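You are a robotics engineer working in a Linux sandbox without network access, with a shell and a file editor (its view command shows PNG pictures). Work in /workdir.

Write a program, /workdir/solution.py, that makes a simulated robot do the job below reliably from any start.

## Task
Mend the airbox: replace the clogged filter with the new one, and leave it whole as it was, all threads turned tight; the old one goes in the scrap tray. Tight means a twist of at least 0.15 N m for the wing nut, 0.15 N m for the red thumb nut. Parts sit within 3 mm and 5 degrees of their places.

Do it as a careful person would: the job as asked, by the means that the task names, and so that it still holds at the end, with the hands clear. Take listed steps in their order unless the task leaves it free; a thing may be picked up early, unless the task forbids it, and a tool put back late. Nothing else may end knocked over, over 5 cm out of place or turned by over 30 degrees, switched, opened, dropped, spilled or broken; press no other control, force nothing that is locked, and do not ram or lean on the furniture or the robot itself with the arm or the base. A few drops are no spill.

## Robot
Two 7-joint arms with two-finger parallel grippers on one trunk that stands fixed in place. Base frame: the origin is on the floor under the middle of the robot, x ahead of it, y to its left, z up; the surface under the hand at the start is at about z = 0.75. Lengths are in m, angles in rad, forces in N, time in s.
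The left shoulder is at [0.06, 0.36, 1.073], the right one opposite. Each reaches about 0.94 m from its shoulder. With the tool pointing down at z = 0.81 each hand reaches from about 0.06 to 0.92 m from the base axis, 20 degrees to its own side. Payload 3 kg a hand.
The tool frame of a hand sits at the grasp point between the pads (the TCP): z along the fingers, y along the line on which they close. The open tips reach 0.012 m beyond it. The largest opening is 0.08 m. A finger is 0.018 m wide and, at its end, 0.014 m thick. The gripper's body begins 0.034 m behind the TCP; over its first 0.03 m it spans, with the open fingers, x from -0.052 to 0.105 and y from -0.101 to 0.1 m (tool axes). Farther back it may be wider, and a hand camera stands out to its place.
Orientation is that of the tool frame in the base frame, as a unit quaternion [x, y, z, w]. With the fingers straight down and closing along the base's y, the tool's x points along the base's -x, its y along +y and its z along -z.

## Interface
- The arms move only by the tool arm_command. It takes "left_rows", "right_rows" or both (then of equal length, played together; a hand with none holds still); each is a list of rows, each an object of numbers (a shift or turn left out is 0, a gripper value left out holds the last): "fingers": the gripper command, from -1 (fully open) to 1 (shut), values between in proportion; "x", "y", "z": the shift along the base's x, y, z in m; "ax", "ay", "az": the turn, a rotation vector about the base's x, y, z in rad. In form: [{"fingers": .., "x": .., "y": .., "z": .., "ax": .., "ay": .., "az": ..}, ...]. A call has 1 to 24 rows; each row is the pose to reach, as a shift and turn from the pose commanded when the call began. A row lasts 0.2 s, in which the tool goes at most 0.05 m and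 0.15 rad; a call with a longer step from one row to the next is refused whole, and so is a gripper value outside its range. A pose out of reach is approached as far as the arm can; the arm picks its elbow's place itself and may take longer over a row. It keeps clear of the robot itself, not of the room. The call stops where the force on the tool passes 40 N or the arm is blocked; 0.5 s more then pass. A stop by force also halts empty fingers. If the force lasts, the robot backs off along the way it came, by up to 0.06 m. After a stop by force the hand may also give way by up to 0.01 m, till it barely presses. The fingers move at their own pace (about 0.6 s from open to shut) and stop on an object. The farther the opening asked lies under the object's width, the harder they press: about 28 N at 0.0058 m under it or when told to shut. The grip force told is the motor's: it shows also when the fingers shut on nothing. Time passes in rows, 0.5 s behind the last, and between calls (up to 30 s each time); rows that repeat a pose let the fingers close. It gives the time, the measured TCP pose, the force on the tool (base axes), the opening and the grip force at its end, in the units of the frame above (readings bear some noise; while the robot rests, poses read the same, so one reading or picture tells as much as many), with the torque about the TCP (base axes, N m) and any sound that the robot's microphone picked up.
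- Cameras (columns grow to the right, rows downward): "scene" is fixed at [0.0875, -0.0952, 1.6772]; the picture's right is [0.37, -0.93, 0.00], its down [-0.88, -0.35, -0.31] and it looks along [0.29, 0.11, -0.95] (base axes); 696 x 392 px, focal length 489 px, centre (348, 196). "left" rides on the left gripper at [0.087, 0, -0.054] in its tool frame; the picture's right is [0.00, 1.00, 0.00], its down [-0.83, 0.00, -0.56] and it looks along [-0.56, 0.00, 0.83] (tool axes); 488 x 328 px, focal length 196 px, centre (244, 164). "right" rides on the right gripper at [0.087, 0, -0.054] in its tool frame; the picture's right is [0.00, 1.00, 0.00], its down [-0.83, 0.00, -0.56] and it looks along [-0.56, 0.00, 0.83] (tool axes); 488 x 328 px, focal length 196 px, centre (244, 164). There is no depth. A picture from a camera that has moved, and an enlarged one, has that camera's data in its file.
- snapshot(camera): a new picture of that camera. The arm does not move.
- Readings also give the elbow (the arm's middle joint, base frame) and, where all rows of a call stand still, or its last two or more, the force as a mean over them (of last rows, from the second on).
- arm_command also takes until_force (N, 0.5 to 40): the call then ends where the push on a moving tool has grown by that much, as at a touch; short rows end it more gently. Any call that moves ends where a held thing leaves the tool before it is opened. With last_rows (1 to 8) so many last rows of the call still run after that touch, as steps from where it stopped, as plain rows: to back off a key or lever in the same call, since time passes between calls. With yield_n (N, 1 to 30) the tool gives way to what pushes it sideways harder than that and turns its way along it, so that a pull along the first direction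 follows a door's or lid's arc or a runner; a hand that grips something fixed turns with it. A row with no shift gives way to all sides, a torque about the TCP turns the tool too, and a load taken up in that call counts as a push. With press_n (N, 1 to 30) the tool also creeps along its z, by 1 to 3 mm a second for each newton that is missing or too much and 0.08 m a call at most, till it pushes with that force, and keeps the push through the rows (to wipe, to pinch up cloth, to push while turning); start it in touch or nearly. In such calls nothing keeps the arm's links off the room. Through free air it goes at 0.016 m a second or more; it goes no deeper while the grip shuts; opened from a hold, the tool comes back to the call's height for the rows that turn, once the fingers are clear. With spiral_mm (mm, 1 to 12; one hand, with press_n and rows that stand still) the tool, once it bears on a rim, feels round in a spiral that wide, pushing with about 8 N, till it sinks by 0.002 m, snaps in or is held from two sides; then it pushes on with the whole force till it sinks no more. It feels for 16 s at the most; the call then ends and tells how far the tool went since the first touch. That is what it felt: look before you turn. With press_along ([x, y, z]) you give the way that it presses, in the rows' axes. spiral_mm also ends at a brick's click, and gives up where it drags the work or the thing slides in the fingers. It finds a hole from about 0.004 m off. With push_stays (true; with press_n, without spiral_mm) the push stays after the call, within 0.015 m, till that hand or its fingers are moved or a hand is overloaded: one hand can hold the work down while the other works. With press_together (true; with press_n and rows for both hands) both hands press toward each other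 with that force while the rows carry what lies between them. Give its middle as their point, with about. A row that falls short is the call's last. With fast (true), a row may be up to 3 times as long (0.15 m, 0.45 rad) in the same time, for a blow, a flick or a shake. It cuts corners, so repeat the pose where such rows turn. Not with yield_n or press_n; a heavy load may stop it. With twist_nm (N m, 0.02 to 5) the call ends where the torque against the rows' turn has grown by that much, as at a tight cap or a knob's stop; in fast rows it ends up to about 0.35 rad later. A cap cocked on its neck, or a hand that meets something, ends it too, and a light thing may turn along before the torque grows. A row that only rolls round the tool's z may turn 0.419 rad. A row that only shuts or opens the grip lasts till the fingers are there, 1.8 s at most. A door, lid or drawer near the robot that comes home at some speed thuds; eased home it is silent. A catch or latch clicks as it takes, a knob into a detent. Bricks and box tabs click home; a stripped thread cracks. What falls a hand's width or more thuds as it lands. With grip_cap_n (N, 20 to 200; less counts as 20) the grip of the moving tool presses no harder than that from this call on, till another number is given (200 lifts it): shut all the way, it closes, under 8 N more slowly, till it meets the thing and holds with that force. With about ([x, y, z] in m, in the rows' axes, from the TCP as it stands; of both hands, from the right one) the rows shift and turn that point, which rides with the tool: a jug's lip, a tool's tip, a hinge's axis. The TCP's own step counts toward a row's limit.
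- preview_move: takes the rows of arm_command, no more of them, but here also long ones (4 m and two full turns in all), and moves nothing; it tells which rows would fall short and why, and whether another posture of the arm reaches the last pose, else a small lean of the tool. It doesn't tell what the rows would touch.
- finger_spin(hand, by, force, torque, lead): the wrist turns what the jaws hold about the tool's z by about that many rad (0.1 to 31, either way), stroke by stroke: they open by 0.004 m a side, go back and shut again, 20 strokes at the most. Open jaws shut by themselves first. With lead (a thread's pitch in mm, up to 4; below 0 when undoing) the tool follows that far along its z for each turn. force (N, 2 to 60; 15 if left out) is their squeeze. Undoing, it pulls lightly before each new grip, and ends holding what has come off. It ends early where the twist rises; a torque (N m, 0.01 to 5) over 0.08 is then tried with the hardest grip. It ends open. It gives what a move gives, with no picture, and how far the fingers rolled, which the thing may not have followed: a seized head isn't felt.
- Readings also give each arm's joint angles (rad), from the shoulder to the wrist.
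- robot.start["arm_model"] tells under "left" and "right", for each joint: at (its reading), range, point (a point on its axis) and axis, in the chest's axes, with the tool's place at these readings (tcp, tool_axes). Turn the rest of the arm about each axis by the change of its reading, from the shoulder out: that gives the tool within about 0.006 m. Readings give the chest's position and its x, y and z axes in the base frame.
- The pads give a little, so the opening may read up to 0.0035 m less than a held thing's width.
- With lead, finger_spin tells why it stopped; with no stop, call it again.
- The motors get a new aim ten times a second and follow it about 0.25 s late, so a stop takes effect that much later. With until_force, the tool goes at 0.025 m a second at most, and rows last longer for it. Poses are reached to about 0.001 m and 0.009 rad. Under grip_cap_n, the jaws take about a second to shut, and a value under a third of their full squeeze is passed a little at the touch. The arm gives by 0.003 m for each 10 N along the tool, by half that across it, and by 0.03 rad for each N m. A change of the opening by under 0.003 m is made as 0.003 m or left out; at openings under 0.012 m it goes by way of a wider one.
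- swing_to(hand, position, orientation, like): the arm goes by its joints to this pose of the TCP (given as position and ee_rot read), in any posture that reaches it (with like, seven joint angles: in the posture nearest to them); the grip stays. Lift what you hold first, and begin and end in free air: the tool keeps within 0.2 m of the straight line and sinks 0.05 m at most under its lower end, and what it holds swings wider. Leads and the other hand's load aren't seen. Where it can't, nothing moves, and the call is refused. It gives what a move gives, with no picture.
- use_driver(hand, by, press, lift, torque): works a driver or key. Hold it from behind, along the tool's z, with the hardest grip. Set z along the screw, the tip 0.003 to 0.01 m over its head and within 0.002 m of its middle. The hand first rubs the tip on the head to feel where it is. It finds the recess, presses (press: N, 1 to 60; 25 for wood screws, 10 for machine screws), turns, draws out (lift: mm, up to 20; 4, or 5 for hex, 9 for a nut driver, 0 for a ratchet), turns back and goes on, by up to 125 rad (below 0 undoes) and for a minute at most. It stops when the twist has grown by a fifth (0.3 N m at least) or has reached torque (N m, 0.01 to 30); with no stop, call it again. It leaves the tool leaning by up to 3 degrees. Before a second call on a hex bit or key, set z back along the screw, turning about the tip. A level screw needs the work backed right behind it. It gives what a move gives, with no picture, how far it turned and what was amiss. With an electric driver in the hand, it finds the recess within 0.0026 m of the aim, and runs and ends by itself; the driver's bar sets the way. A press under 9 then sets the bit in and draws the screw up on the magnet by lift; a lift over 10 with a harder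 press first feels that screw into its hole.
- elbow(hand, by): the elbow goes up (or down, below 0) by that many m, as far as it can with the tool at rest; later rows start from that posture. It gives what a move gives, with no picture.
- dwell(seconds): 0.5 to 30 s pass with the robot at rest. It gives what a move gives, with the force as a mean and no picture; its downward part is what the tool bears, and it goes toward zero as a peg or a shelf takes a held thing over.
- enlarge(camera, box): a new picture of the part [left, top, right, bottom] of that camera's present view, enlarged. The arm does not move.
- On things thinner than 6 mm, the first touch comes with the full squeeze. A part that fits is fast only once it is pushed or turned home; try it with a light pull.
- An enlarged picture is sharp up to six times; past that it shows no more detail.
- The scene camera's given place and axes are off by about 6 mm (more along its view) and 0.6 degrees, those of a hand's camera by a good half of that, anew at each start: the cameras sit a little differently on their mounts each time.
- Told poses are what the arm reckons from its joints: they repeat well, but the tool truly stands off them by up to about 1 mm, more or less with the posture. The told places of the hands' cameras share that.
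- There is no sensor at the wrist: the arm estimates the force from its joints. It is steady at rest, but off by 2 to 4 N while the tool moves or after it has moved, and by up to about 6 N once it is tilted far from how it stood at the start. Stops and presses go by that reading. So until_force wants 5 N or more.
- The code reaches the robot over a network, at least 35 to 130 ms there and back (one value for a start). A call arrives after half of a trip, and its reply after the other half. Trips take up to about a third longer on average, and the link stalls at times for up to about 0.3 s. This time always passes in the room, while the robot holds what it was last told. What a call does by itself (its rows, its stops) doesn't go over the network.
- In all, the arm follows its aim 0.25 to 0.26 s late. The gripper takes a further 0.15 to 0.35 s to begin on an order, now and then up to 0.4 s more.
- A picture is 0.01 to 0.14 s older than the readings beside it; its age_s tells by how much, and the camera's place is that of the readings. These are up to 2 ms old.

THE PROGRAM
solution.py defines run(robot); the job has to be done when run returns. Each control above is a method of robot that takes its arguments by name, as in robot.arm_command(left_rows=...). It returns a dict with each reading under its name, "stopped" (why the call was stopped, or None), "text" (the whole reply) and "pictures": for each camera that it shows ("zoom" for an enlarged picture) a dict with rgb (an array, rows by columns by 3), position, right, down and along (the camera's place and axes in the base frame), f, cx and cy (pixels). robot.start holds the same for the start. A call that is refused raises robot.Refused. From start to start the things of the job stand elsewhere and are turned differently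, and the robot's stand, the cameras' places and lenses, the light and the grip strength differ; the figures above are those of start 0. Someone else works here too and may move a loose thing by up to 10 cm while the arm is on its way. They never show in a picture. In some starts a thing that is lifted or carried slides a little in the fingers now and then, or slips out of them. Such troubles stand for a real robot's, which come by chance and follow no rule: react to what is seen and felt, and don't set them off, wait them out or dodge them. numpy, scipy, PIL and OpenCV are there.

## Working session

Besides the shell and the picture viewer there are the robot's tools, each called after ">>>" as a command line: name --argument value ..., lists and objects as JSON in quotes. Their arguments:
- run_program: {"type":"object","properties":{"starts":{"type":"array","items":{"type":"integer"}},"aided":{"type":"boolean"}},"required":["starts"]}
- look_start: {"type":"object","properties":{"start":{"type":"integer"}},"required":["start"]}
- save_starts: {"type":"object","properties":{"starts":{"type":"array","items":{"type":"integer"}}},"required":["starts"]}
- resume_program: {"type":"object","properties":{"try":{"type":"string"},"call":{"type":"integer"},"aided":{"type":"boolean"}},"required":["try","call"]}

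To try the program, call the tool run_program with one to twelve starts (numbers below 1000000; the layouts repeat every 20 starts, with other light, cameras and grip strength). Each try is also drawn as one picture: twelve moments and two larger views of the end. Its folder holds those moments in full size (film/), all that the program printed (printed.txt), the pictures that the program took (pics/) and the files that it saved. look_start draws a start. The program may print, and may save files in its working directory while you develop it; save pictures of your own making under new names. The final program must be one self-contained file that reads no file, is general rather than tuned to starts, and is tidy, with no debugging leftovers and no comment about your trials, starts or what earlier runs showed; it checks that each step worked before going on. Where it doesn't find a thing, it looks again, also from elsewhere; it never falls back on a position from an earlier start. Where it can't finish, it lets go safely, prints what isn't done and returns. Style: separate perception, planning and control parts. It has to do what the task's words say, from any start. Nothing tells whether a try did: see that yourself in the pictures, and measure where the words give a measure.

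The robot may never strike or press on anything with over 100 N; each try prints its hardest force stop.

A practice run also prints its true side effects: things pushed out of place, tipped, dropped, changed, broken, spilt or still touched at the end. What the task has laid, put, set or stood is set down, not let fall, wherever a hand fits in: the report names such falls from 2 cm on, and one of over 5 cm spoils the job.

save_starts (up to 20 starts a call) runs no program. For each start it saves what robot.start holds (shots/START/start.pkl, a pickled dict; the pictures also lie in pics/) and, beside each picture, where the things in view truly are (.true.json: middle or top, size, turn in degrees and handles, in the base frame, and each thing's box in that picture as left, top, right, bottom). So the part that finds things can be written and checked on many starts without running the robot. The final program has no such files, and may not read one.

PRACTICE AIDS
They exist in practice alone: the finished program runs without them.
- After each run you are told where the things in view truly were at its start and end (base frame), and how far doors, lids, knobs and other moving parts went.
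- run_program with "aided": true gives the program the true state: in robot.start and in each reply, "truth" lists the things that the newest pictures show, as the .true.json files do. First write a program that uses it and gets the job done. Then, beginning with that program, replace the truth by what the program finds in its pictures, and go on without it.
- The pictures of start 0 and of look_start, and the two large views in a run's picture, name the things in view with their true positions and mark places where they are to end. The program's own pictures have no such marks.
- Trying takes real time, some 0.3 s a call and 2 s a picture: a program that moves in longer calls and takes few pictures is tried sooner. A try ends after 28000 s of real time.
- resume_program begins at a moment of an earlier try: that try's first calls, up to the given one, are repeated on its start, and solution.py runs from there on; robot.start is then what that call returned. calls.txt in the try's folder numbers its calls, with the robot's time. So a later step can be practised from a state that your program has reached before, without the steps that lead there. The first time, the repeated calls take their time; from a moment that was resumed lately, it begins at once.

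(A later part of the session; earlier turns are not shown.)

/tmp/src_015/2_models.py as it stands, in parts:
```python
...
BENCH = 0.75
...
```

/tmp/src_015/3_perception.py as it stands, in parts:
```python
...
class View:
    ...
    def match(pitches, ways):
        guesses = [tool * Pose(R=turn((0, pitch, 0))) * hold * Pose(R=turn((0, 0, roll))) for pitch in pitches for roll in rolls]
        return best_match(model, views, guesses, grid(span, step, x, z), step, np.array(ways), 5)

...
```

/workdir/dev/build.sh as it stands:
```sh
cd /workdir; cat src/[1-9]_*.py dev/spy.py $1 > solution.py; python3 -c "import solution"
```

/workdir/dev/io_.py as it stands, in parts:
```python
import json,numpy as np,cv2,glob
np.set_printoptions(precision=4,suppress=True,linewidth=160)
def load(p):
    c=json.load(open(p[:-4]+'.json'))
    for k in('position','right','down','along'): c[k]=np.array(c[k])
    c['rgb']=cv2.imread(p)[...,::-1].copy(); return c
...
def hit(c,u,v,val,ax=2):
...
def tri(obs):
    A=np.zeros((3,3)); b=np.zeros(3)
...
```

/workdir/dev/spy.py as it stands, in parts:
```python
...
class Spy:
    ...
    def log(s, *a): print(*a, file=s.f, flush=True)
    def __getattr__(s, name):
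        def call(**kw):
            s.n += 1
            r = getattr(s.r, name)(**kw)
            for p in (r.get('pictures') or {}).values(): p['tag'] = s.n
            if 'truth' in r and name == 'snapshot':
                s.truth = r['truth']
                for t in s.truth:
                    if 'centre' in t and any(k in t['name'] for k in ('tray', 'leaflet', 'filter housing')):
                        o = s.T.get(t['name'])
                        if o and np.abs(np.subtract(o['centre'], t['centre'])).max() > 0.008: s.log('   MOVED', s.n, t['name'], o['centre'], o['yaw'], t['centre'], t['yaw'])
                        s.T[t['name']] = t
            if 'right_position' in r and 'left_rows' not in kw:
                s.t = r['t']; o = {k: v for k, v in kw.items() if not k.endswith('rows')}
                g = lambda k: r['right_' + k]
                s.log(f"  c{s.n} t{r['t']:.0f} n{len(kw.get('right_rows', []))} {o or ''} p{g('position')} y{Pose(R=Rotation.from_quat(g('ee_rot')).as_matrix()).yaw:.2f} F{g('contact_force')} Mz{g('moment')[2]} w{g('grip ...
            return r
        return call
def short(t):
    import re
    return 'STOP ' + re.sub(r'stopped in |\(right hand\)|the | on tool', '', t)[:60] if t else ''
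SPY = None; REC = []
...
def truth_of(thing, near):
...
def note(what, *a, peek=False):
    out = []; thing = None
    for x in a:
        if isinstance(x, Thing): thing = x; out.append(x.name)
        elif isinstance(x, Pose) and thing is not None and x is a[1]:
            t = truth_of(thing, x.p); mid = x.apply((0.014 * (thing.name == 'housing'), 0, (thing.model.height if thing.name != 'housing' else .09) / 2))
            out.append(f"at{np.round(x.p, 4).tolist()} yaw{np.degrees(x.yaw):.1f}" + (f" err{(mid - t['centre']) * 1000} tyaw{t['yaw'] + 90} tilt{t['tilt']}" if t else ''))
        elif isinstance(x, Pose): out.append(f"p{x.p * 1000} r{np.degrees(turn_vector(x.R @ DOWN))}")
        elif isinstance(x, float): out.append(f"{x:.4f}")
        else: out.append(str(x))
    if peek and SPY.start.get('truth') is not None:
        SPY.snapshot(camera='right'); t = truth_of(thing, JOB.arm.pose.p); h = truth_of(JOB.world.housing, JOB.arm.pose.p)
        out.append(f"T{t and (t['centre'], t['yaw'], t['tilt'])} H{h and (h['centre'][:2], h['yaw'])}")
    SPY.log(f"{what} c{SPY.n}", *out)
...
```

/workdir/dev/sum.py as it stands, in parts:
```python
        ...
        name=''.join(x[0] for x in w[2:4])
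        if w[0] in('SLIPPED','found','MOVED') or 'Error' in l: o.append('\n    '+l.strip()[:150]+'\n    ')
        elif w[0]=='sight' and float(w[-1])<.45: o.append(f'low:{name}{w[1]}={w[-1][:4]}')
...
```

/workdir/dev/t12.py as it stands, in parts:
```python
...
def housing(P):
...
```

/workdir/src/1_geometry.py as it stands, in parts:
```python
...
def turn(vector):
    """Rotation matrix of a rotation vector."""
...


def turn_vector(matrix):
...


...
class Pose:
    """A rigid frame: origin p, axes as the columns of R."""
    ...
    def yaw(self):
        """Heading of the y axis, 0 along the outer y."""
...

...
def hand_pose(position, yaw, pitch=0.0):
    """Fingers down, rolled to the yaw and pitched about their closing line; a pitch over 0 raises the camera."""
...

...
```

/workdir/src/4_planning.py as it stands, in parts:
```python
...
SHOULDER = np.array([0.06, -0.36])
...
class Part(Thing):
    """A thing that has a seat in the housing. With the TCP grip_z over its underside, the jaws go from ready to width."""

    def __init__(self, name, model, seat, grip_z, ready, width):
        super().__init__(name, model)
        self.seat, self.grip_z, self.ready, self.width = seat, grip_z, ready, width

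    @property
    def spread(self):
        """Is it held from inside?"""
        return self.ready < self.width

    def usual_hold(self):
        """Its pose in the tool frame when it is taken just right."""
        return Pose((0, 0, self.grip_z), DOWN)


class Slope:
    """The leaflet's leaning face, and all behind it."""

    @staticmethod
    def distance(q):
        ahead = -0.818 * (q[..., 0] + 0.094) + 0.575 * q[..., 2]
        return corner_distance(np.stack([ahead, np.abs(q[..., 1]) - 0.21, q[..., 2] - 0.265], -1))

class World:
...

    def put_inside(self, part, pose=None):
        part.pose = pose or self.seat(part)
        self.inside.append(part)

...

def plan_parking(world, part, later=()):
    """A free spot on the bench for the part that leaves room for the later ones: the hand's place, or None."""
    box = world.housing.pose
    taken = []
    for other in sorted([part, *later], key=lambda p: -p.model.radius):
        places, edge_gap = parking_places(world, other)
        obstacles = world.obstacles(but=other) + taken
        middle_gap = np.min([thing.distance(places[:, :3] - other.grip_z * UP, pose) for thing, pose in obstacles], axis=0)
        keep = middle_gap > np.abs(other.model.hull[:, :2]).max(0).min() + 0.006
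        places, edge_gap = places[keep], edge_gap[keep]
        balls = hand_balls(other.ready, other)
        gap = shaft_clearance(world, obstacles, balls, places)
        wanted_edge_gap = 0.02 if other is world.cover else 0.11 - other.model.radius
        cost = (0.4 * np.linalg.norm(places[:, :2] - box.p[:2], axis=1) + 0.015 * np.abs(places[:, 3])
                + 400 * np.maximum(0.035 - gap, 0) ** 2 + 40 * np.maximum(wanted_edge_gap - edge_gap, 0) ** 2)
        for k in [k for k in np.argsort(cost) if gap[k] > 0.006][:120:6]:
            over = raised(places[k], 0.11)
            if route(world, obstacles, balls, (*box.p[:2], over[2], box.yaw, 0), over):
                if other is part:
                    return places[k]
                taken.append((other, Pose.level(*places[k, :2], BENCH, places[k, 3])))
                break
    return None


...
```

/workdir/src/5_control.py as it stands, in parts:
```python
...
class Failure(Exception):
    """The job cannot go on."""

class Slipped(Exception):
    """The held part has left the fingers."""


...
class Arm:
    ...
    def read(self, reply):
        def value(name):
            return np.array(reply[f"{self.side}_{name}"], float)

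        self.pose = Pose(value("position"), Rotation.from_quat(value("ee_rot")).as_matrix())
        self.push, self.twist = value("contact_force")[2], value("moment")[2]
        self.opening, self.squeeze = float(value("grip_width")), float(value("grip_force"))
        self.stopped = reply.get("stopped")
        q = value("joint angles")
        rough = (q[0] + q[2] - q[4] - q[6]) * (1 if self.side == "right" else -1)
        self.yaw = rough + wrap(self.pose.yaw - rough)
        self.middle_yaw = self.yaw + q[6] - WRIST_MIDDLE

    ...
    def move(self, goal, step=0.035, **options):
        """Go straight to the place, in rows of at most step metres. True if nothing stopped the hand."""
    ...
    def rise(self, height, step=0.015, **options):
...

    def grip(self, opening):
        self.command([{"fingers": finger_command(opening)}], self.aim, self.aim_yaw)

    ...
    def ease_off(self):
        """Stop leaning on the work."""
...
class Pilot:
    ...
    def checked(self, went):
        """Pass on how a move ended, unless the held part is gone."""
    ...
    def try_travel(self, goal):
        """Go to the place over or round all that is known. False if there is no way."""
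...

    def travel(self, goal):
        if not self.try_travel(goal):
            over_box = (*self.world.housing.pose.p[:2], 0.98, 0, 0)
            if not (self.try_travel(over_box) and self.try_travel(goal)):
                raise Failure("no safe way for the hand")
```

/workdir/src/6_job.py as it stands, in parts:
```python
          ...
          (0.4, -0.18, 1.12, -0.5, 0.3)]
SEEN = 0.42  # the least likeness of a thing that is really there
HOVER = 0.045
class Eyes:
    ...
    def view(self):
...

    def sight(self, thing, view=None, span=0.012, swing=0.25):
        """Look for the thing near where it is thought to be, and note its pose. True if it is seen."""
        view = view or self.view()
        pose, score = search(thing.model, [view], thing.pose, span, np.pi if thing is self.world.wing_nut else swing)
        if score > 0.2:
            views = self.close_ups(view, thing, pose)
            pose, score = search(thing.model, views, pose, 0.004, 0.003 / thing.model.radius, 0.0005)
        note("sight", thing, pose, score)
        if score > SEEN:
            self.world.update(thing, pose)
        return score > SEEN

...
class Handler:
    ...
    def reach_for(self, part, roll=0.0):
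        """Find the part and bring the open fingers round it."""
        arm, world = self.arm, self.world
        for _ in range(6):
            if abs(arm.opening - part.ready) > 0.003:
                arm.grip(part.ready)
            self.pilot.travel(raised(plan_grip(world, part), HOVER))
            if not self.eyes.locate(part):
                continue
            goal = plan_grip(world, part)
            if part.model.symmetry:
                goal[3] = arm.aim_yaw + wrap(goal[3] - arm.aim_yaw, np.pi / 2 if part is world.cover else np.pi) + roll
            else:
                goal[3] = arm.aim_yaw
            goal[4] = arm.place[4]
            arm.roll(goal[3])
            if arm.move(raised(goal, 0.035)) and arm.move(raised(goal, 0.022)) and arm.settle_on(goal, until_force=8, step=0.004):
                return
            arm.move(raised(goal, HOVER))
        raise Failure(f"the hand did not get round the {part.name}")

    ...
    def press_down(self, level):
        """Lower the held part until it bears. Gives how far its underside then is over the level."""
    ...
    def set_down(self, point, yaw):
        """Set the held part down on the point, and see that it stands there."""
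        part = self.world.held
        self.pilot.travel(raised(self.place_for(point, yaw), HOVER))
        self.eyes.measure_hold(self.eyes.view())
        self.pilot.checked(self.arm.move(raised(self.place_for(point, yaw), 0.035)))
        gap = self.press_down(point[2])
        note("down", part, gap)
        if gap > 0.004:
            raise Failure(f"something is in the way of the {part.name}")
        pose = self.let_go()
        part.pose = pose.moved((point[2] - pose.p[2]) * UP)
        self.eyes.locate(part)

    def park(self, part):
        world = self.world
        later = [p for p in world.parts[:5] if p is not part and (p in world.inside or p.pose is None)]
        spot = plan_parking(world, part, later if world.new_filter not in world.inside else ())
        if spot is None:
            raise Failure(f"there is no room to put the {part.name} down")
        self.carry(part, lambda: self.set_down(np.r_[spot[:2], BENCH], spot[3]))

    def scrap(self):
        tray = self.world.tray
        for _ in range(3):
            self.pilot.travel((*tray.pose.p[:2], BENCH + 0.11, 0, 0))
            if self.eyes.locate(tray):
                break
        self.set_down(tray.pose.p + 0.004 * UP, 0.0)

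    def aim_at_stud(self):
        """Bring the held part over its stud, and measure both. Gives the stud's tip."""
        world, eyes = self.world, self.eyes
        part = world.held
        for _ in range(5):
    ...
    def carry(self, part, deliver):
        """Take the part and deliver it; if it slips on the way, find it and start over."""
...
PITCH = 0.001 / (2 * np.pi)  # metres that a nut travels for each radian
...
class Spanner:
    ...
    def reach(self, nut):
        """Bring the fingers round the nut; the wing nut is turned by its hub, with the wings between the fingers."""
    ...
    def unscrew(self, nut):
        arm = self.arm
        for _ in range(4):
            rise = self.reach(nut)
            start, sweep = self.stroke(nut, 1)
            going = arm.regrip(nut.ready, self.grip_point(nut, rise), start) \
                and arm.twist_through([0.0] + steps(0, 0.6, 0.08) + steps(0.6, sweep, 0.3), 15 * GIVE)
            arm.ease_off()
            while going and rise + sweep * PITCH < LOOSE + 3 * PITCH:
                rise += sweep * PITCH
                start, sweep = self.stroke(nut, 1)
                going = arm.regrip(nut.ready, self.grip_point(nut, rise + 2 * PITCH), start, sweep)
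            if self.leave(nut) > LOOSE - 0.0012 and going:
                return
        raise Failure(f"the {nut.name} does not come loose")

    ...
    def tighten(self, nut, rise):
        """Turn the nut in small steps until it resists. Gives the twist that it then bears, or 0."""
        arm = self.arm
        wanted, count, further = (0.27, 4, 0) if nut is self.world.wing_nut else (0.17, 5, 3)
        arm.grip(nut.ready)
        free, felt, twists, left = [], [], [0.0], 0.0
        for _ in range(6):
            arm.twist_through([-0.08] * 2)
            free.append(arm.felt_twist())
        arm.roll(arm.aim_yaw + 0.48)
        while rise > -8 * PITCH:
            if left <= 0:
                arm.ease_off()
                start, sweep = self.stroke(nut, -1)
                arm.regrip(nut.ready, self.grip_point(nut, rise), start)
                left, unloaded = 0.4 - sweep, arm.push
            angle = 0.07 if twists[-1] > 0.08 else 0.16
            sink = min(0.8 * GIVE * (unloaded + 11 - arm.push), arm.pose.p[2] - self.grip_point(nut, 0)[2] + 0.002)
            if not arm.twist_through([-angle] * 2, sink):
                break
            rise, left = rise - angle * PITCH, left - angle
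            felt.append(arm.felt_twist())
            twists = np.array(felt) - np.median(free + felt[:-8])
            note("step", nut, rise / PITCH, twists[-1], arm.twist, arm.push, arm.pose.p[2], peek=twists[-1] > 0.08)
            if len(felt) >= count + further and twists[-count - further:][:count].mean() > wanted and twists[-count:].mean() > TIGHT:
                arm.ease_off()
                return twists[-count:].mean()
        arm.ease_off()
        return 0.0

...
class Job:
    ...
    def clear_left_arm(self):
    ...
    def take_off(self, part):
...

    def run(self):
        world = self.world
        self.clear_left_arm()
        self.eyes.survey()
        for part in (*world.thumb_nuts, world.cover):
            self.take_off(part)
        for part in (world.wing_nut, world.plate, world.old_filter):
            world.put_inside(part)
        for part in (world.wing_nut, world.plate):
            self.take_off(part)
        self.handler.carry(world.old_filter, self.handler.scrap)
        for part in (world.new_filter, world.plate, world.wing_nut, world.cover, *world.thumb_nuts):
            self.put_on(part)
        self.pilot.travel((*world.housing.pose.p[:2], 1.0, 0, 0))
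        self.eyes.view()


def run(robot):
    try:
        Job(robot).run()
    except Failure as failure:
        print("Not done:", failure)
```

```bash
cd /workdir && tail -12 runs/017_start23/log.txt | cut -c1-170; tail -8 runs/017_start17/log.txt | cut -c1-200; ls runs/017_start23; tail -3 runs/017_start23/calls.txt | cut -c1-300; grep -l preview runs/*/calls.txt | head; cat dev/t20.py
```

```text
  c110 t227 n1  p[0.356, 0.1283, 0.8483] y-0.04 F[-1.3, 0.0, 1.4] Mz0.15 w0.023 g29.7  
  c111 t228 n2  p[0.3557, 0.1283, 0.8684] y-0.04 F[0.3, -2.9, -0.7] Mz0.04 w0.023 g29.3  
  c112 t228 n1  p[0.3554, 0.1284, 0.8801] y-0.04 F[-0.7, -1.6, 0.1] Mz0.1 w0.023 g30.4  
  c113 t232 n8  p[0.2918, 0.2839, 0.8806] y-0.01 F[-0.1, -2.3, 0.8] Mz0.15 w0.023 g30.3  
  c114 t232 n2  p[0.2921, 0.2836, 0.8807] y-0.01 F[-0.1, -2.3, 0.7] Mz0.14 w0.023 g29.1  
  c115 t233 n2  p[0.2921, 0.2836, 0.8807] y-0.01 F[0.0, -2.2, 0.7] Mz0.14 w0.023 g30.1  
  c116 t235 n4  p[0.2915, 0.2838, 0.9801] y-0.01 F[-1.2, -1.4, 0.6] Mz0.12 w0.023 g30.2  
  c117 t237 n9  p[0.354, 0.0463, 0.9797] y-0.00 F[-1.7, 0.3, 0.4] Mz0.02 w0.023 g29.5  
  c118 t240 n10  p[0.2754, 0.3252, 0.98] y-0.00 F[-1.5, -1.3, 1.2] Mz0.1 w0.023 g30.0  
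  c119 t240 n6  p[0.2755, 0.3257, 0.9652] y-0.00 F[0.2, -0.3, 1.0] Mz0.15 w0.023 g30.0  
  c120 t241 n6  p[0.2753, 0.3253, 0.9638] y-0.00 F[0.6, 0.3, 2.0] Mz0.11 w0.023 g29.7  
  c121 t242 n6  p[0.2753, 0.3253, 0.9639] y-0.00 F[0.6, 0.2, 1.9] Mz0.12 w0.023 g30.1  
  c133 t257 n3  p[0.3843, 0.0215, 0.8719] y-0.06 F[-0.8, -1.5, -2.1] Mz-0.05 w0.0541 g27.6  
  c134 t257 n1  p[0.3837, 0.0215, 0.8837] y-0.06 F[-0.5, -1.2, -1.2] Mz0.02 w0.0541 g27.9  
  c135 t262 n14  p[0.3618, -0.3868, 0.8835] y0.78 F[-0.5, -1.4, -0.4] Mz0.01 w0.0541 g28.0  
  c136 t264 n3  p[0.3619, -0.3864, 0.815] y0.79 F[1.1, -1.4, 0.3] Mz0.23 w0.0541 g28.0  
hold c138 cover at[0.3603, -0.3872, 0.7948] yaw45.7 err[-0.64 -0.2  -0.17] tyaw45.0 tilt0 0.7542 p[ 1.74  0.52 20.16] r[ 0.01  0.23 -0.53]
  c139 t265 n1  p[0.3611, -0.3869, 0.8143] y0.79 F[-0.5, -1.4, -0.9] Mz0.01 w0.0541 g27.6 STOP row 1 : arm was blocked (arm near robot's body); commanded p 
  c140 t266 n9 {'until_force': 7} p[0.3609, -0.387, 0.8142] y0.79 F[-1.1, -1.2, -1.9] Mz0.11 w0.0541 g27.4 STOP row 2 : arm was blocked (arm near robot's body); commanded p 
down c140 cover 0.0440
calls.txt
film
film.png
log.txt
pics
printed.txt
solution.py
views.pkl
119 240.2 s arm_command
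120 241.0 s arm_command
121 241.7 s arm_command
from t6 import *
for st in CORN:
    w=world(st); t0=time.time(); w.inside=[w.cover]; o=[]
    for n in w.thumb_nuts: w.put_inside(n)
    for p in (*w.thumb_nuts,w.cover,w.wing_nut,w.plate):
        w.take(p,p.usual_hold()); later=[q for q in w.parts[:5] if q is not p and (q in w.inside or q.pose is None)]
        s=plan_parking(w,p,later); w.held=None
        if s is None: o.append('NONE'); continue
        p.pose=Pose.level(*s[:2],.75,s[3])
    g=[plan_grip(w,p) for p in w.parts if p.pose is not None]
    print(st,f'{time.time()-t0:.1f}s',o,[(round(x[3],1),x[4]) for x in g], [round(float(shaft_clearance(w,w.obstacles(but=p),hand_balls(p.ready),plan_grip(w,p)[None])[0]),3) for p in w.parts if p.pose is not None])
```

View /workdir/start0/pics/000_scene.png

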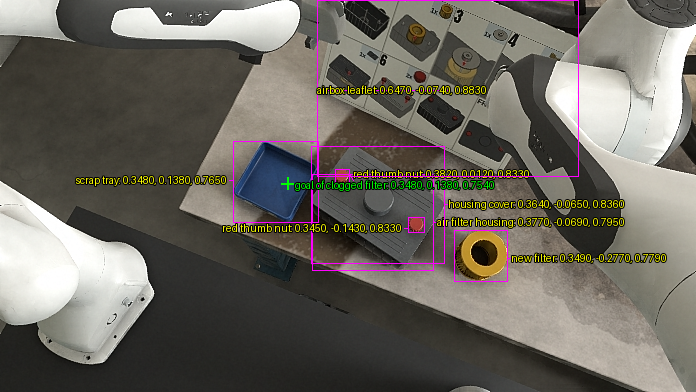

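```bash
cd /workdir && cat > dev/x2.py <<'E'


def _x2(self):
    self.clear_left_arm()
    arm = self.arm
    arm.move((0.45, -0.3, 1.0, 0, 0))
    def prev(places):
        rows = []
        for place in places:
            pose = hand_pose(place[:3], *place[3:])
            values = np.r_[pose.p - arm.aim.p, turn_vector(pose.R @ arm.aim.R.T)]
            rows.append(dict(zip(("x", "y", "z", "ax", "ay", "az"), values.tolist())))
        return self.robot.r.preview_move(right_rows=rows)
    r = prev([(0.361, -0.387, z, 0.79, 0) for z in (0.95, 0.85, 0.81, 0.77)])
    SPY.log({k: v for k, v in r.items() if k != 'pictures'})
    r = prev([(0.3, y, 0.88, 0, 0) for y in (0, 0.1, 0.2, 0.25, 0.3, 0.35)])
    SPY.log({k: v for k, v in r.items() if k != 'pictures'})
Job.run = _x2
E
sh dev/build.sh dev/x2.py
```

```text
(no output)
```

>>> run_program --starts '[17]' --aided true

```text
start 17: the program ran to its end; ended at 6 s after 5 calls; force stops 0; side effects: none; picture: runs/018_start17/film.png
truly, at the start (base frame, m): air filter housing middle [0.399, 0.022, 0.795], turned -94.0 degrees; new filter middle [0.427, -0.254, 0.779], turned -159.0 degrees; housing cover middle [0.385, 0.023, 0.836], turned -94.0 degrees; red thumb nut middle [0.391, 0.103, 0.833], turned -94.0 degrees; red thumb nut middle [0.379, -0.057, 0.833], turned -94.0 degrees; scrap tray top [0.311, 0.214, 0.754], turned -89.0 degrees; airbox leaflet middle [0.661, 0.019, 0.883], turned -100.0 degrees; scrap tray middle [0.311, 0.214, 0.765], turned -89.0 degrees
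truly, at the end (base frame, m): air filter housing middle [0.399, 0.022, 0.795], turned -94.0 degrees; new filter middle [0.427, -0.254, 0.779], turned -159.0 degrees; housing cover middle [0.385, 0.023, 0.836], turned -94.0 degrees; red thumb nut middle [0.379, -0.057, 0.833], turned -94.0 degrees; airbox leaflet middle [0.661, 0.019, 0.883], turned -100.0 degrees
cpu 0
```

```bash
cd /workdir && tail -2 runs/018_start17/log.txt | cut -c1-1500
```

```text
{'stopped': None, 'text': 'every row is in reach', 'every row is in reach': '', 'truth': [{'name': 'air filter housing', 'centre': [0.399, 0.022, 0.795], 'size': [0.21, 0.168, 0.09], 'yaw': -94.0, 'tilt': 0, 'foot_top_z': [0.75, 0.84]}, {'name': 'new filter', 'centre': [0.427, -0.254, 0.779], 'size': [0.084, 0.082, 0.058], 'yaw': -159.0, 'tilt': 0, 'foot_top_z': [0.75, 0.808]}, {'name': 'housing cover', 'centre': [0.385, 0.023, 0.836], 'size': [0.21, 0.14, 0.032], 'yaw': -94.0, 'tilt': 0, 'foot_top_z': [0.82, 0.852]}, {'name': 'red thumb nut', 'centre': [0.391, 0.103, 0.833], 'size': [0.024, 0.024, 0.018], 'yaw': -94.0, 'tilt': 0, 'foot_top_z': [0.824, 0.842]}, {'name': 'red thumb nut', 'centre': [0.379, -0.057, 0.833], 'size': [0.024, 0.024, 0.018], 'yaw': -94.0, 'tilt': 0, 'foot_top_z': [0.824, 0.842]}, {'name': 'scrap tray', 'top': [0.311, 0.214, 0.754], 'size': [0.119, 0.119], 'yaw': -89.0}, {'name': 'airbox leaflet', 'centre': [0.661, 0.019, 0.883], 'size': [0.42, 0.193, 0.265], 'yaw': -100.0, 'tilt': 0, 'foot_top_z': [0.75, 1.015]}]}
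{'stopped': None, 'text': 'every row is in reach', 'every row is in reach': '', 'truth': [{'name': 'air filter housing', 'centre': [0.399, 0.022, 0.795], 'size': [0.21, 0.168, 0.09], 'yaw': -94.0, 'tilt': 0, 'foot_top_z': [0.75, 0.84]}, {'name': 'new filter', 'centre': [0.427, -0.254, 0.779], 'size': [0.084, 0.082, 0.058], 'yaw': -159.0, 'tilt': 0, 'foot_top_z': [0.75, 0.808]}, {'name': 'housing cover', 'centre': [0.385, 0.023, 0.836], 'size': [0.21, 0.14, 0.032], 'yaw': -94.0, 'tilt': 0, 'foot_top_z': [0.82, 0.852]}, {'name': 'red thumb nut', 'centre': [0.391, 0.103, 0.833], 'size': [0.024, 0.024, 0.018], 'yaw': -94.0, 'tilt': 0, 'foot_top_z': [0.824, 0.842]}, {'name': 'red thumb nut', 'centre': [0.379, -0.057, 0.833], 'size': [0.024, 0.024, 0.018], 'yaw': -94.0, 'tilt': 0, 'foot_top_z': [0.824, 0.842]}, {'name': 'scrap tray', 'top': [0.311, 0.214, 0.754], 'size': [0.119, 0.119], 'yaw': -89.0}, {'name': 'airbox leaflet', 'centre': [0.661, 0.019, 0.883], 'size': [0.42, 0.193, 0.265], 'yaw': -100.0, 'tilt': 0, 'foot_top_z': [0.75, 1.015]}]}
```

```bash
cd /workdir && cat > dev/x2.py <<'E'


def _x2(self):
    arm = self.arm; r = self.robot.r
    def show(w, rep): print(w, rep['right_joint angles'], rep['right_elbow'], rep['right_position'], rep.get('stopped'))
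    show('start', r.start)
    print([ (j['range']) for j in r.start['arm_model']['right']['joints']] if 'arm_model' in r.start else '')
    print(r.preview_move(right_rows=[{'z': -0.02}, {'z': -0.05}, {'z': -0.1}])['text'])
    show('down', r.arm_command(right_rows=[{'z': -0.01}]))
    show('elbow', r.elbow(hand='right', by=0.1))
    show('down', r.arm_command(right_rows=[{'z': -0.01}, {'z': -0.02}]))
Job.run = _x2
E
sh dev/build.sh dev/x2.py; python3 - <<'E'
import pickle
s=pickle.load(open('/workdir/shots/0/start.pkl','rb')); print(s['arm_model']['right'])
E
```

```text
{'at': [0.11013, -0.2714, 0.10455, 2.48936, 0.03543, 0.92276, 0.18884], 'range': [[-2.86234, 2.86234], [-1.72788, 1.72788], [-2.86234, 2.86234], [0.10472, 3.03687], [-2.86234, 2.86234], [-0.57596, 3.12414], [-3.64774, 2.07694]], 'point': [[0.06, -0.36, 0.0], [0.06, -0.36, 0.0], [-0.0242, -0.3693, 0.3044], [0.0534, -0.3521, 0.3264], [0.4024, -0.2821, 0.1603], [0.4024, -0.2821, 0.1603], [0.4888, -0.2655, 0.0533]], 'axis': [[0.0, 0.0, 1.0], [-0.1099, 0.9939, 0.0], [-0.2665, -0.0295, 0.9634], [-0.2093, 0.9775, -0.028], [0.7829, 0.1503, -0.6038], [-0.1884, 0.9821, 0.0002], [-0.0001, 0.0002, -1.0]], 'slides': [False, False, False, False, False, False, False], 'tcp': [0.4888, -0.2655, -0.0467], 'tool_axes': [[-1.0, -0.0007, 0.0001], [-0.0007, 1.0, 0.0002], [-0.0001, 0.0002, -1.0]]}
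```

>>> resume_program --try "017_start17" --call 140

```text
start 17: the program ran to its end; ended at 266 s after 0 calls; force stops 0; side effects: ab lid is still touched; picture: runs/019_start17/film.png
truly, at the start (base frame, m): air filter housing middle [0.399, 0.022, 0.795], turned -94.0 degrees; new filter middle [0.427, -0.254, 0.779], turned -159.0 degrees; housing cover middle [0.385, 0.023, 0.836], turned -94.0 degrees; red thumb nut middle [0.391, 0.103, 0.833], turned -94.0 degrees; red thumb nut middle [0.379, -0.057, 0.833], turned -94.0 degrees; scrap tray top [0.311, 0.214, 0.754], turned -89.0 degrees; airbox leaflet middle [0.661, 0.019, 0.883], turned -100.0 degrees; scrap tray middle [0.311, 0.214, 0.765], turned -89.0 degrees
truly, at the end (base frame, m): air filter housing middle [0.398, 0.021, 0.795], turned -93.0 degrees; new filter middle [0.427, -0.254, 0.779], turned -159.0 degrees; housing cover middle [0.361, -0.387, 0.811], turned -45.0 degrees; red thumb nut middle [0.301, -0.147, 0.759], turned -29.0 degrees
start [-1.765, 0.099, 1.497, 2.986, -0.576, 0.175, -0.487] [0.134, -0.4128, 1.3869] [0.3608, -0.3871, 0.8141] stopped in row 2 (right hand): the arm was blocked (arm near the robot's body); the commanded pose is now the measured one
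e 1565, in run
    Job(robot).run()
    ~~~~~~~~~~~~~~^^
  File "solution.py", line 1645, in _x2
    print([ (j['range']) for j in r.start['arm_model']['right']['joints']] if 'arm_model' in r.start else '')
                                  ~~~~~~~~~~~~~~~~~~~~~~~~~~~~~^^^^^^^^^^
KeyError: 'joints'

cpu 0
```

>>> resume_program --try "017_start23" --call 121

```text
start 23: the program ran to its end; ended at 242 s after 0 calls; force stops 0; side effects: ab knob1 is still touched; picture: runs/020_start23/film.png
truly, at the start (base frame, m): air filter housing middle [0.369, 0.045, 0.795], turned -92.0 degrees; new filter middle [0.424, -0.173, 0.779], turned 11.0 degrees; housing cover middle [0.355, 0.046, 0.836], turned -92.0 degrees; red thumb nut middle [0.358, 0.126, 0.833], turned -92.0 degrees; red thumb nut middle [0.352, -0.034, 0.833], turned -92.0 degrees; scrap tray top [0.381, 0.297, 0.754], turned -100.0 degrees; scrap tray middle [0.381, 0.297, 0.765], turned -100.0 degrees; airbox leaflet middle [0.6, 0.126, 0.883], turned -83.0 degrees
truly, at the end (base frame, m): air filter housing middle [0.368, 0.047, 0.795], turned -92.0 degrees; housing cover middle [0.354, 0.048, 0.836], turned -92.0 degrees; red thumb nut middle [0.276, 0.325, 0.954], turned -87.0 degrees; scrap tray top [0.381, 0.297, 0.754], turned -100.0 degrees; scrap tray middle [0.381, 0.297, 0.765], turned -100.0 degrees; airbox leaflet middle [0.6, 0.126, 0.883], turned -83.0 degrees
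start [-1.374, -0.752, 2.454, 1.412, 0.49, 1.154, 1.014] [0.0599, -0.0918, 1.26] [0.2755, 0.3254, 0.9644] None
e 1565, in run
    Job(robot).run()
    ~~~~~~~~~~~~~~^^
  File "solution.py", line 1645, in _x2
    print([ (j['range']) for j in r.start['arm_model']['right']['joints']] if 'arm_model' in r.start else '')
                                  ~~~~~~~~~~~~~~~~~~~~~~~~~~~~~^^^^^^^^^^
KeyError: 'joints'

cpu 0
```

```bash
cd /workdir && cat > dev/x2.py <<'E'


def _x2(self):
    arm = self.arm; r = self.robot.r
    def show(w, rep): print(w, rep['t'], rep['right_joint angles'], rep['right_position'], rep.get('stopped')); arm.read(rep); arm.aim, arm.aim_yaw = arm.pose, arm.yaw
    show('start', r.start); back = arm.place
    arm.rise(1.0 - arm.pose.p[2]); arm.move((0.4, -0.1, 1.02, 0, 0))
    rep = r.dwell(seconds=0.5); show('up', rep); q = rep['right_joint angles']
    b = float(np.arctan2(*(arm.pose.p[:2] - SHOULDER)[::-1]))
    for k in range(2):
        try: show('swing', r.swing_to(hand='right', position=arm.pose.p.tolist(), orientation=Rotation.from_matrix(arm.pose.R).as_quat().tolist(), like=[b, 0, 0, q[3], 0, 0.9, b - arm.yaw]))
        except r.Refused as e: print('refused', e)
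    arm.move(np.r_[back[:2], 1.0, back[3:]]); show('over', r.dwell(seconds=0.5))
    arm.move(np.r_[back[:2], 0.79, back[3:]]); show('down', r.dwell(seconds=0.5))
Job.run = _x2
E
sh dev/build.sh dev/x2.py
```

```text
(no output)
```

>>> resume_program --try "017_start17" --call 140

```text
start 17: the program ran to its end; ended at 281 s after 9 calls; force stops 0; side effects: ab lid is still touched; picture: runs/021_start17/film.png
truly, at the start (base frame, m): air filter housing middle [0.399, 0.022, 0.795], turned -94.0 degrees; new filter middle [0.427, -0.254, 0.779], turned -159.0 degrees; housing cover middle [0.385, 0.023, 0.836], turned -94.0 degrees; red thumb nut middle [0.391, 0.103, 0.833], turned -94.0 degrees; red thumb nut middle [0.379, -0.057, 0.833], turned -94.0 degrees; scrap tray top [0.311, 0.214, 0.754], turned -89.0 degrees; airbox leaflet middle [0.661, 0.019, 0.883], turned -100.0 degrees; scrap tray middle [0.311, 0.214, 0.765], turned -89.0 degrees
truly, at the end (base frame, m): air filter housing middle [0.398, 0.021, 0.795], turned -93.0 degrees; new filter middle [0.427, -0.254, 0.779], turned -159.0 degrees; filter end plate middle [0.384, 0.022, 0.819], turned -93.0 degrees; housing cover middle [0.361, -0.386, 0.787], turned -45.0 degrees; red thumb nut middle [0.301, -0.147, 0.759], turned -29.0 degrees; red thumb nut middle [0.421, 0.249, 0.759], turned -86.0 degrees; clogged filter middle [0.384, 0.022, 0.783], turned -93.0 degrees; scrap tray top [0.311, 0.214, 0.754], turned -89.0 degrees
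start 266.0 [-1.765, 0.099, 1.497, 2.986, -0.576, 0.175, -0.487] [0.3608, -0.3871, 0.8141] stopped in row 2 (right hand): the arm was blocked (arm near the robot's body); the commanded pose is now the measured one
up 272.9 [-1.81, 0.372, 2.48, 2.524, -0.286, 0.935, 0.874] [0.3999, -0.0995, 1.0199] None
refused it found no way there; nothing moved
refused it found no way there; nothing moved
over 276.5 [-2.314, 1.098, 2.213, 2.843, -0.831, 1.292, -0.209] [0.3612, -0.3877, 1.0001] None
down 280.7 [-0.871, 0.164, 0.543, 2.929, -0.876, 0.115, -0.244] [0.3607, -0.3866, 0.7904] None
cpu 0
```

>>> resume_program --try "017_start23" --call 121

```text
start 23: the program ran to its end; ended at 260 s after 9 calls; force stops 0; side effects: ab knob1 is still touched; picture: runs/022_start23/film.png
truly, at the start (base frame, m): air filter housing middle [0.369, 0.045, 0.795], turned -92.0 degrees; new filter middle [0.424, -0.173, 0.779], turned 11.0 degrees; housing cover middle [0.355, 0.046, 0.836], turned -92.0 degrees; red thumb nut middle [0.358, 0.126, 0.833], turned -92.0 degrees; red thumb nut middle [0.352, -0.034, 0.833], turned -92.0 degrees; scrap tray top [0.381, 0.297, 0.754], turned -100.0 degrees; scrap tray middle [0.381, 0.297, 0.765], turned -100.0 degrees; airbox leaflet middle [0.6, 0.126, 0.883], turned -83.0 degrees
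truly, at the end (base frame, m): air filter housing middle [0.368, 0.047, 0.795], turned -92.0 degrees; new filter middle [0.424, -0.173, 0.779], turned 11.0 degrees; housing cover middle [0.354, 0.048, 0.836], turned -92.0 degrees; red thumb nut middle [0.276, 0.325, 0.782], turned -86.0 degrees; red thumb nut middle [0.287, -0.18, 0.759], turned -86.0 degrees; scrap tray top [0.381, 0.297, 0.754], turned -100.0 degrees; scrap tray middle [0.381, 0.297, 0.765], turned -100.0 degrees; airbox leaflet middle [0.6, 0.126, 0.883], turned -83.0 degrees
start 241.7 [-1.374, -0.752, 2.454, 1.412, 0.49, 1.154, 1.014] [0.2755, 0.3254, 0.9644] None
up 247.1 [-1.503, 0.503, 2.189, 2.508, -0.483, 1.002, 1.026] [0.3998, -0.1005, 1.0191] None
swing 252.3 [0.621, -0.293, 0.031, 2.532, 0.009, 0.908, 0.648] [0.3997, -0.1009, 1.0189] None
swing 253.0 [0.62, -0.293, 0.033, 2.531, 0.009, 0.908, 0.648] [0.3999, -0.1007, 1.019] None
over 257.2 [1.028, 0.621, 0.321, 1.388, -0.202, 1.166, 1.375] [0.2753, 0.3254, 0.9999] None
down 260.0 [1.025, 0.927, 0.305, 1.438, -0.33, 0.827, 1.436] [0.2757, 0.3256, 0.7898] None
cpu 0
```

```bash
cd /workdir && cat dev/bundle.py | head -20; cat > dev/t21.py <<'E'
from bundle import *; import pickle
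from scipy.optimize import least_squares
m=pickle.load(open('shots/0/start.pkl','rb'))['arm_model']['right']; at=np.array(m['at']); P=np.array(m['point']); A=np.array(m['axis'])
def fk(q):
    T=Pose()
    for k in range(7):
        R=turn(A[k]*(q[k]-at[k])); T=T*Pose(P[k]-R@P[k],R)
    return Pose((0,0,1.073))*T*Pose(m['tcp'],np.array(m['tool_axes']).T)
def ik(goal,q3,q0):
    def f(x):
        T=fk(np.insert(x,2,q3)); return np.r_[T.p-goal.p,.3*turn_vector(T.R@goal.R.T)]
    r=least_squares(f,np.delete(q0,2)); return np.insert(r.x,2,q3),r.cost
for r in (.3,.38,.46,.55,.65,.75):
    g=hand_pose((.06+r*np.cos(.7),-.36+r*np.sin(.7),.89),0); q0,_=ik(g,0,np.array([.7,0,0,2.3,0,.9,.7])); q=q0; o=[]
    for q3 in np.arange(.1,1.51,.1):
        q,c=ik(g,q3,q)
        if round(q3,1) in(.5,.8,1.2):
            D=np.array([fk(q0+(q-q0)*s).p-g.p for s in np.linspace(0,1,11)])*1e3
            o.append(f'q3={q3:.1f} dev{np.linalg.norm(D,axis=1).max():.0f} sink{-D[:,2].min():.0f} c{c:.0e}')
    print(r,q0.round(2),o)
E
PYTHONPATH=dev python3 dev/t21.py
```

```text
import sys,glob; sys.path.insert(0,'/workdir/dev')
from io_ import *; from percept import *; from viz import *
MOUNT=Pose((0.0866,0,-0.0536),np.array([[0,1,0],[-0.8259,0,-0.5638],[-0.5638,0,0.8259]]).T)
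def mk(p,err=None,w=0.08):
    v=View(load(p),err); v.tool=v.told*MOUNT.inverse(); v.blockers=[(fingers_model(w),v.tool)]; v.riders=list(v.blockers); return v
def bundle(views,scene,P,free,rounds=((0.002,0.0015,0.001),(0.0007,0.0005,0.0004,0.0003),(0.0003,0.0002,0.0002))):
    """scene(P,i,view)->[(model,pose)]; P has ex,ey,ez,rx,ry,rz,fs"""
    f0=[v.f for v in views]
    def setcam(P):
        e=Pose((P['ex'],P['ey'],P['ez']),turn((P['rx'],P['ry'],P['rz'])))
        for v,f in zip(views,f0): v.pose=v.told*e; v.f=f*(1+P.get('fs',0))
    def alle(m,p,v): return joined([m.edges]+[f for s in m.solids for f in s.flanks(p.local(v.pose.p))])
    for rs in rounds:
        setcam(P); masks=[]
        for i,v in enumerate(views):
            items=scene(P,i,v); mm=[]
            for m,p in items:
                pts,_=alle(m,p,v); w=p.apply(pts); k=v.shows(w)&~m.hides(p,w,v.pose.p,-0.0003)
                for o,q in items+v.blockers:
                    if o is not m: k&=~o.hides(q,w,v.pose.p,0.0004 if (o,q) in v.blockers else -0.0002)Traceback (most recent call last):
  File "/workdir/dev/t21.py", line 1, in <module>
    from bundle import *; import pickle
    ^^^^^^^^^^^^^^^^^^^^
  File "/workdir/dev/bundle.py", line 2, in <module>
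    from io_ import *; from percept import *; from viz import *
    ^^^^^^^^^^^^^^^^^
  File "/workdir/dev/io_.py", line 1, in <module>
    import json,numpy as np,cv2,glob
ModuleNotFoundError: No module named 'cv2'
```

```bash
cd /workdir && echo $PYTHONPATH; cat dev/percept.py | head -5; python3 dev/t21.py
```

```text
import glob as _g
for _f in sorted(_g.glob('/workdir/src/[1234]_*.py')): exec(compile(open(_f).read(),_f,'exec'))
0.3 [ 0.7  -0.38  0.    3.03  0.    0.49  0.7 ] ['q3=0.5 dev3 sink0 c4e-22', 'q3=0.8 dev10 sink0 c1e-21', 'q3=1.2 dev33 sink0 c2e-19']
0.38 [ 0.7  -0.14  0.    2.79  0.    0.49  0.7 ] ['q3=0.5 dev2 sink0 c4e-21', 'q3=0.8 dev6 sink0 c1e-20', 'q3=1.2 dev23 sink0 c3e-18']
0.46 [0.7  0.06 0.   2.53 0.   0.54 0.7 ] ['q3=0.5 dev1 sink1 c4e-20', 'q3=0.8 dev4 sink4 c5e-19', 'q3=1.2 dev20 sink18 c2e-28']
0.55 [0.7  0.28 0.   2.22 0.   0.64 0.7 ] ['q3=0.5 dev6 sink6 c1e-19', 'q3=0.8 dev20 sink18 c1e-18', 'q3=1.2 dev79 sink69 c1e-18']
0.65 [ 0.7   0.52  0.    1.82 -0.    0.8   0.7 ] ['q3=0.5 dev11 sink10 c2e-19', 'q3=0.8 dev34 sink31 c6e-19', 'q3=1.2 dev103 sink86 c1e-18']
0.75 [ 0.7   0.84  0.    1.27 -0.    1.03  0.7 ] ['q3=0.5 dev14 sink13 c1e-18', 'q3=0.8 dev38 sink33 c1e-18', 'q3=1.2 dev93 sink74 c7e-19']
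```

```bash
cd /workdir && python3 - <<'E'
import glob,re,collections,numpy as np
S=collections.defaultdict(list)
for f in glob.glob('runs/017_*/log.txt'):
    for l in open(f):
        m=re.match(r'(sight|hold|rise) c(\d+) (.*?) at.*yaw([-\d.]+) err\[(.*?)\] tyaw([-\d.]+) tilt\d+ ([-\d.]+)',l)
        if m:
            e=np.array(m[5].split(),float); n=m[3].replace('left ','').replace('right ','')
            dy=(float(m[4])-float(m[6])+90)%180-90 if n in('housing','cover','wing nut') else 0
            ok=np.abs(e).max()<2.5 and abs(dy)<3
            S[m[1],n,ok].append(float(m[7]))
            if not ok: print(f[5:16],l[:130].strip())
for k in sorted(S): print(k,len(S[k]),np.percentile(S[k],[0,10,50,100]).round(2))
E
```

```text
017_start18 sight c291 end plate at[0.3699, 0.2571, 0.75] yaw-0.1 err[ -5.07 -31.85   0.5 ] tyaw1.0 tilt0 0.1343
017_start13 sight c280 end plate at[0.6765, 0.0695, 0.75] yaw-30.0 err[-12.45  -4.48   0.5 ] tyaw-18.0 tilt0 0.3633
('hold', 'clogged filter', True) 8 [0.66 0.68 0.72 0.8 ]
('hold', 'cover', True) 9 [0.69 0.69 0.74 0.78]
('hold', 'end plate', True) 16 [0.58 0.63 0.69 0.83]
('hold', 'new filter', True) 8 [0.82 0.82 0.83 0.88]
('hold', 'thumb nut', True) 19 [0.71 0.72 0.78 0.83]
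('hold', 'wing nut', True) 16 [0.75 0.76 0.8  0.83]
('rise', 'thumb nut', True) 20 [0.55 0.63 0.77 0.82]
('rise', 'wing nut', True) 8 [0.75 0.75 0.78 0.82]
('sight', 'clogged filter', True) 16 [0.65 0.69 0.76 0.85]
('sight', 'cover', True) 19 [0.63 0.65 0.71 0.81]
('sight', 'end plate', np.False_) 2 [0.13 0.16 0.25 0.36]
('sight', 'end plate', True) 34 [0.63 0.66 0.72 0.83]
('sight', 'housing', True) 27 [0.62 0.64 0.7  0.75]
('sight', 'new filter', True) 16 [0.82 0.85 0.88 0.92]
('sight', 'scrap tray', True) 8 [0.7  0.7  0.75 0.81]
('sight', 'thumb nut', True) 59 [0.55 0.61 0.77 0.83]
('sight', 'wing nut', True) 48 [0.7  0.75 0.81 0.84]
```

```bash
cd /workdir && python3 - <<'E'
import re
def sub(path, a, b, n=1):
    s=open(path).read(); assert s.count(a)>=1, (path,a); open(path,'w').write(s.replace(a,b) if n==0 else s.replace(a,b,n))
C='src/5_control.py'; J='src/6_job.py'
sub(C,'''        q = value("joint angles")
''','''        self.joints = q = value("joint angles")
''')
sub(C,'''    def grip(self, opening):''','''    @property
    def askew(self):
        """Has the upper arm wandered round its own axis? That costs reach."""
        return abs(self.joints[2]) > 0.5

    def straighten(self):
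        """Go back to the posture with the elbow over the line from shoulder to hand. The hand strays a little on the way."""
        bearing = np.arctan2(*(self.aim.p[:2] - SHOULDER)[::-1])
        like = [bearing, 0, 0, self.joints[3], 0, self.joints[5], bearing - self.aim_yaw]
        try:
            self.read(self.robot.swing_to(hand=self.side, position=self.aim.p.tolist(), like=np.array(like).tolist(),
                                          orientation=Rotation.from_matrix(self.aim.R).as_quat().tolist()))
        except self.robot.Refused:
            return
        self.aim, self.aim_yaw = self.pose, self.yaw

    def grip(self, opening):''')
sub(C,'''    def travel(self, goal):
        if not self.try_travel(goal):
            over_box = (*self.world.housing.pose.p[:2], 0.98, 0, 0)
            if not (self.try_travel(over_box) and self.try_travel(goal)):
                raise Failure("no safe way for the hand")
''','''    def start_afresh(self):
        """Go high over the box and straighten the arm there."""
        if not self.try_travel(self.world.over_box()):
            self.checked(self.arm.rise(0.03))
            self.try_travel(self.world.over_box())
        if self.arm.pose.p[2] > BENCH + 0.2:
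            self.arm.straighten()
            note("straightened", self.arm.joints)

    def travel(self, goal):
        if not self.try_travel(goal):
            self.start_afresh()
            if not self.try_travel(goal):
                raise Blocked
''')
sub(C,'''class Slipped(Exception):''','''class Blocked(Failure):
    """There is no way to where the hand should go."""

    def __str__(self):
        return "no safe way for the hand"


class Slipped(Exception):''')
sub('src/4_planning.py','''    def put_inside(''','''    def over_box(self):
        """A hand place in the free air over the box."""
        return np.r_[self.housing.pose.p[:2] - (0.02, 0), BENCH + 0.22, 0, 0]

    def put_inside(''')
sub('src/4_planning.py','def plan_parking(world, part, later=()):','def plan_parking(world, part, later=(), avoid=()):')
sub('src/4_planning.py','''        keep = middle_gap > np.abs(other.model.hull[:, :2]).max(0).min() + 0.006
''','''        keep = middle_gap > np.abs(other.model.hull[:, :2]).max(0).min() + 0.006
        for spot in avoid:
            keep &= np.linalg.norm(places[:, :2] - spot[:2], axis=1) > 0.07
''')
sub(J,'SEEN = 0.42','SEEN = 0.48')
sub(J,'''        for _ in range(6):
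            if abs(arm.opening - part.ready) > 0.003:
                arm.grip(part.ready)
''','''        for _ in range(6):
            if abs(arm.opening - part.ready) > 0.003:
                arm.grip(part.ready)
            if arm.askew:
                self.pilot.start_afresh()
''')
sub(J,'''        if gap > 0.004:
            raise Failure(f"something is in the way of the {part.name}")
''','''        if gap > 0.004:
            self.pilot.checked(self.arm.rise(0.01))
            gap = self.press_down(point[2])
        if gap > 0.004:
            self.pilot.checked(self.arm.rise(HOVER))
            raise Blocked
''')
sub(J,'''        later = [p for p in world.parts[:5] if p is not part and (p in world.inside or p.pose is None)]
        spot = plan_parking(world, part, later if world.new_filter not in world.inside else ())
        if spot is None:
            raise Failure(f"there is no room to put the {part.name} down")
        self.carry(part, lambda: self.set_down(np.r_[spot[:2], BENCH], spot[3]))
''','''        later = [p for p in world.parts[:5] if p is not part and (p in world.inside or p.pose is None)]
        spots = []

        def plan():
            spots.append(plan_parking(world, part, later, spots))
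            if spots[-1] is None or len(spots) > 4:
                raise Failure(f"there is no room to put the {part.name} down")

        def deliver():
            while True:
                try:
                    return self.set_down(np.r_[spots[-1][:2], BENCH], spots[-1][3])
                except Blocked:
                    plan()

        plan()
        self.carry(part, deliver)
''')
sub(J,'span=0.012, swing=0.25','span=0.012, swing=0.35')
sub(J,'angle = 0.07 if twists[-1] > 0.08 else 0.16','angle = 0.07 if twists[-1] > 0.08 else 0.14')
sub(J,'''        while rise > -8 * PITCH:
''','''        while rise > -8 * PITCH and np.sum(np.array(twists) > 0.1) < 20:
''')
sub(J,'''        arm.ease_off()
        return 0.0

    def screw''','''        arm.ease_off()
        return np.mean(twists[-10:])

    def screw''')
s=open(J).read(); i=s.index('    def run(self):'); k=s.index('def run(robot)')
s=s[:i]+'''    def open_box(self):
        world = self.world
        self.take_off(world.cover)
        for part in (world.wing_nut, world.plate, world.old_filter):
            world.put_inside(part)

    def finish(self):
        self.pilot.travel(self.world.over_box())
        self.eyes.view()

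    def steps(self):
        world, handler = self.world, self.handler
        yield self.clear_left_arm,
        yield self.eyes.survey,
        for nut in world.thumb_nuts:
            yield self.take_off, nut
        yield self.open_box,
        yield self.take_off, world.wing_nut
        yield self.take_off, world.plate
        yield handler.carry, world.old_filter, handler.scrap
        for part in (world.new_filter, world.plate, world.wing_nut, world.cover, *world.thumb_nuts):
            yield self.put_on, part
        yield self.finish,

    def run(self):
        for k, (action, *arguments) in enumerate(self.steps()):
            note("STEP", k)
            action(*arguments)


'''+s[k:]
open(J,'w').write(s)
S='dev/spy.py'
sub(S,'''g{g('grip_force')}", short''','''g{g('grip_force')} q{g('joint angles')[1]:.1f},{g('joint angles')[2]:.1f}", short''')
sub(S,'''                s.truth = r['truth']
''','''                s.truth = r['truth']; stale(s)
''')
sub(S,'''def short(t):''','''STALE = set()
def stale(s):
    w = JOB.world
    for th in w.parts + [w.tray, w.housing]:
        if th.pose is None: continue
        t = truth_of(th, th.pose.p)
        if t and ('thumb' not in th.name or sum('thumb' in x['name'] for x in s.truth) == 2):
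            d = np.linalg.norm(np.array(t['centre'][:2]) - th.pose.p[:2]); key = (th.name, round(t['centre'][0], 2), round(t['centre'][1], 2))
            if d > 0.022 and key not in STALE: STALE.add(key); s.log(f'STALE c{s.n}', th.name, th.pose.p[:2], '->', t['centre'], t['yaw'], t['tilt'])
STATES = {}
def checkpoint(k):
    w = JOB.world; pk = lambda p: p and (p.p.tolist(), p.R.tolist())
    STATES[k] = dict(n=SPY.n, t=SPY.t, things={t.name: pk(t.pose) for t in w.parts + [w.housing, w.tray, w.leaflet]}, corner=pk(w.corner), inside=[p.name for p in w.inside],
                     error=pk(JOB.camera.error), aim=pk(JOB.arm.aim), aim_yaw=float(JOB.arm.aim_yaw))
    pickle.dump(STATES, open('states.pkl', 'wb'))
def restore(st):
    w = JOB.world; T = {t.name: t for t in w.parts + [w.housing, w.tray, w.leaflet]}; un = lambda p: p and Pose(*p)
    for n, p in st['things'].items(): T[n].pose = un(p)
    w.corner, w.inside, JOB.camera.error, JOB.arm.aim, JOB.arm.aim_yaw = un(st['corner']), [T[n] for n in st['inside']], un(st['error']), un(st['aim']), st['aim_yaw']
def short(t):''')
sub(S,'''    out = []; thing = None
''','''    out = []; thing = None
    if what == 'STEP': checkpoint(a[0])
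''')
sub('dev/sum.py',"if w[0] in('SLIPPED','found','MOVED')","if w[0]=='straightened': o.append('S')\n        elif w[0] in('SLIPPED','STALE','MOVED')")
E
sh dev/build.sh
```

```text
(no output)
```

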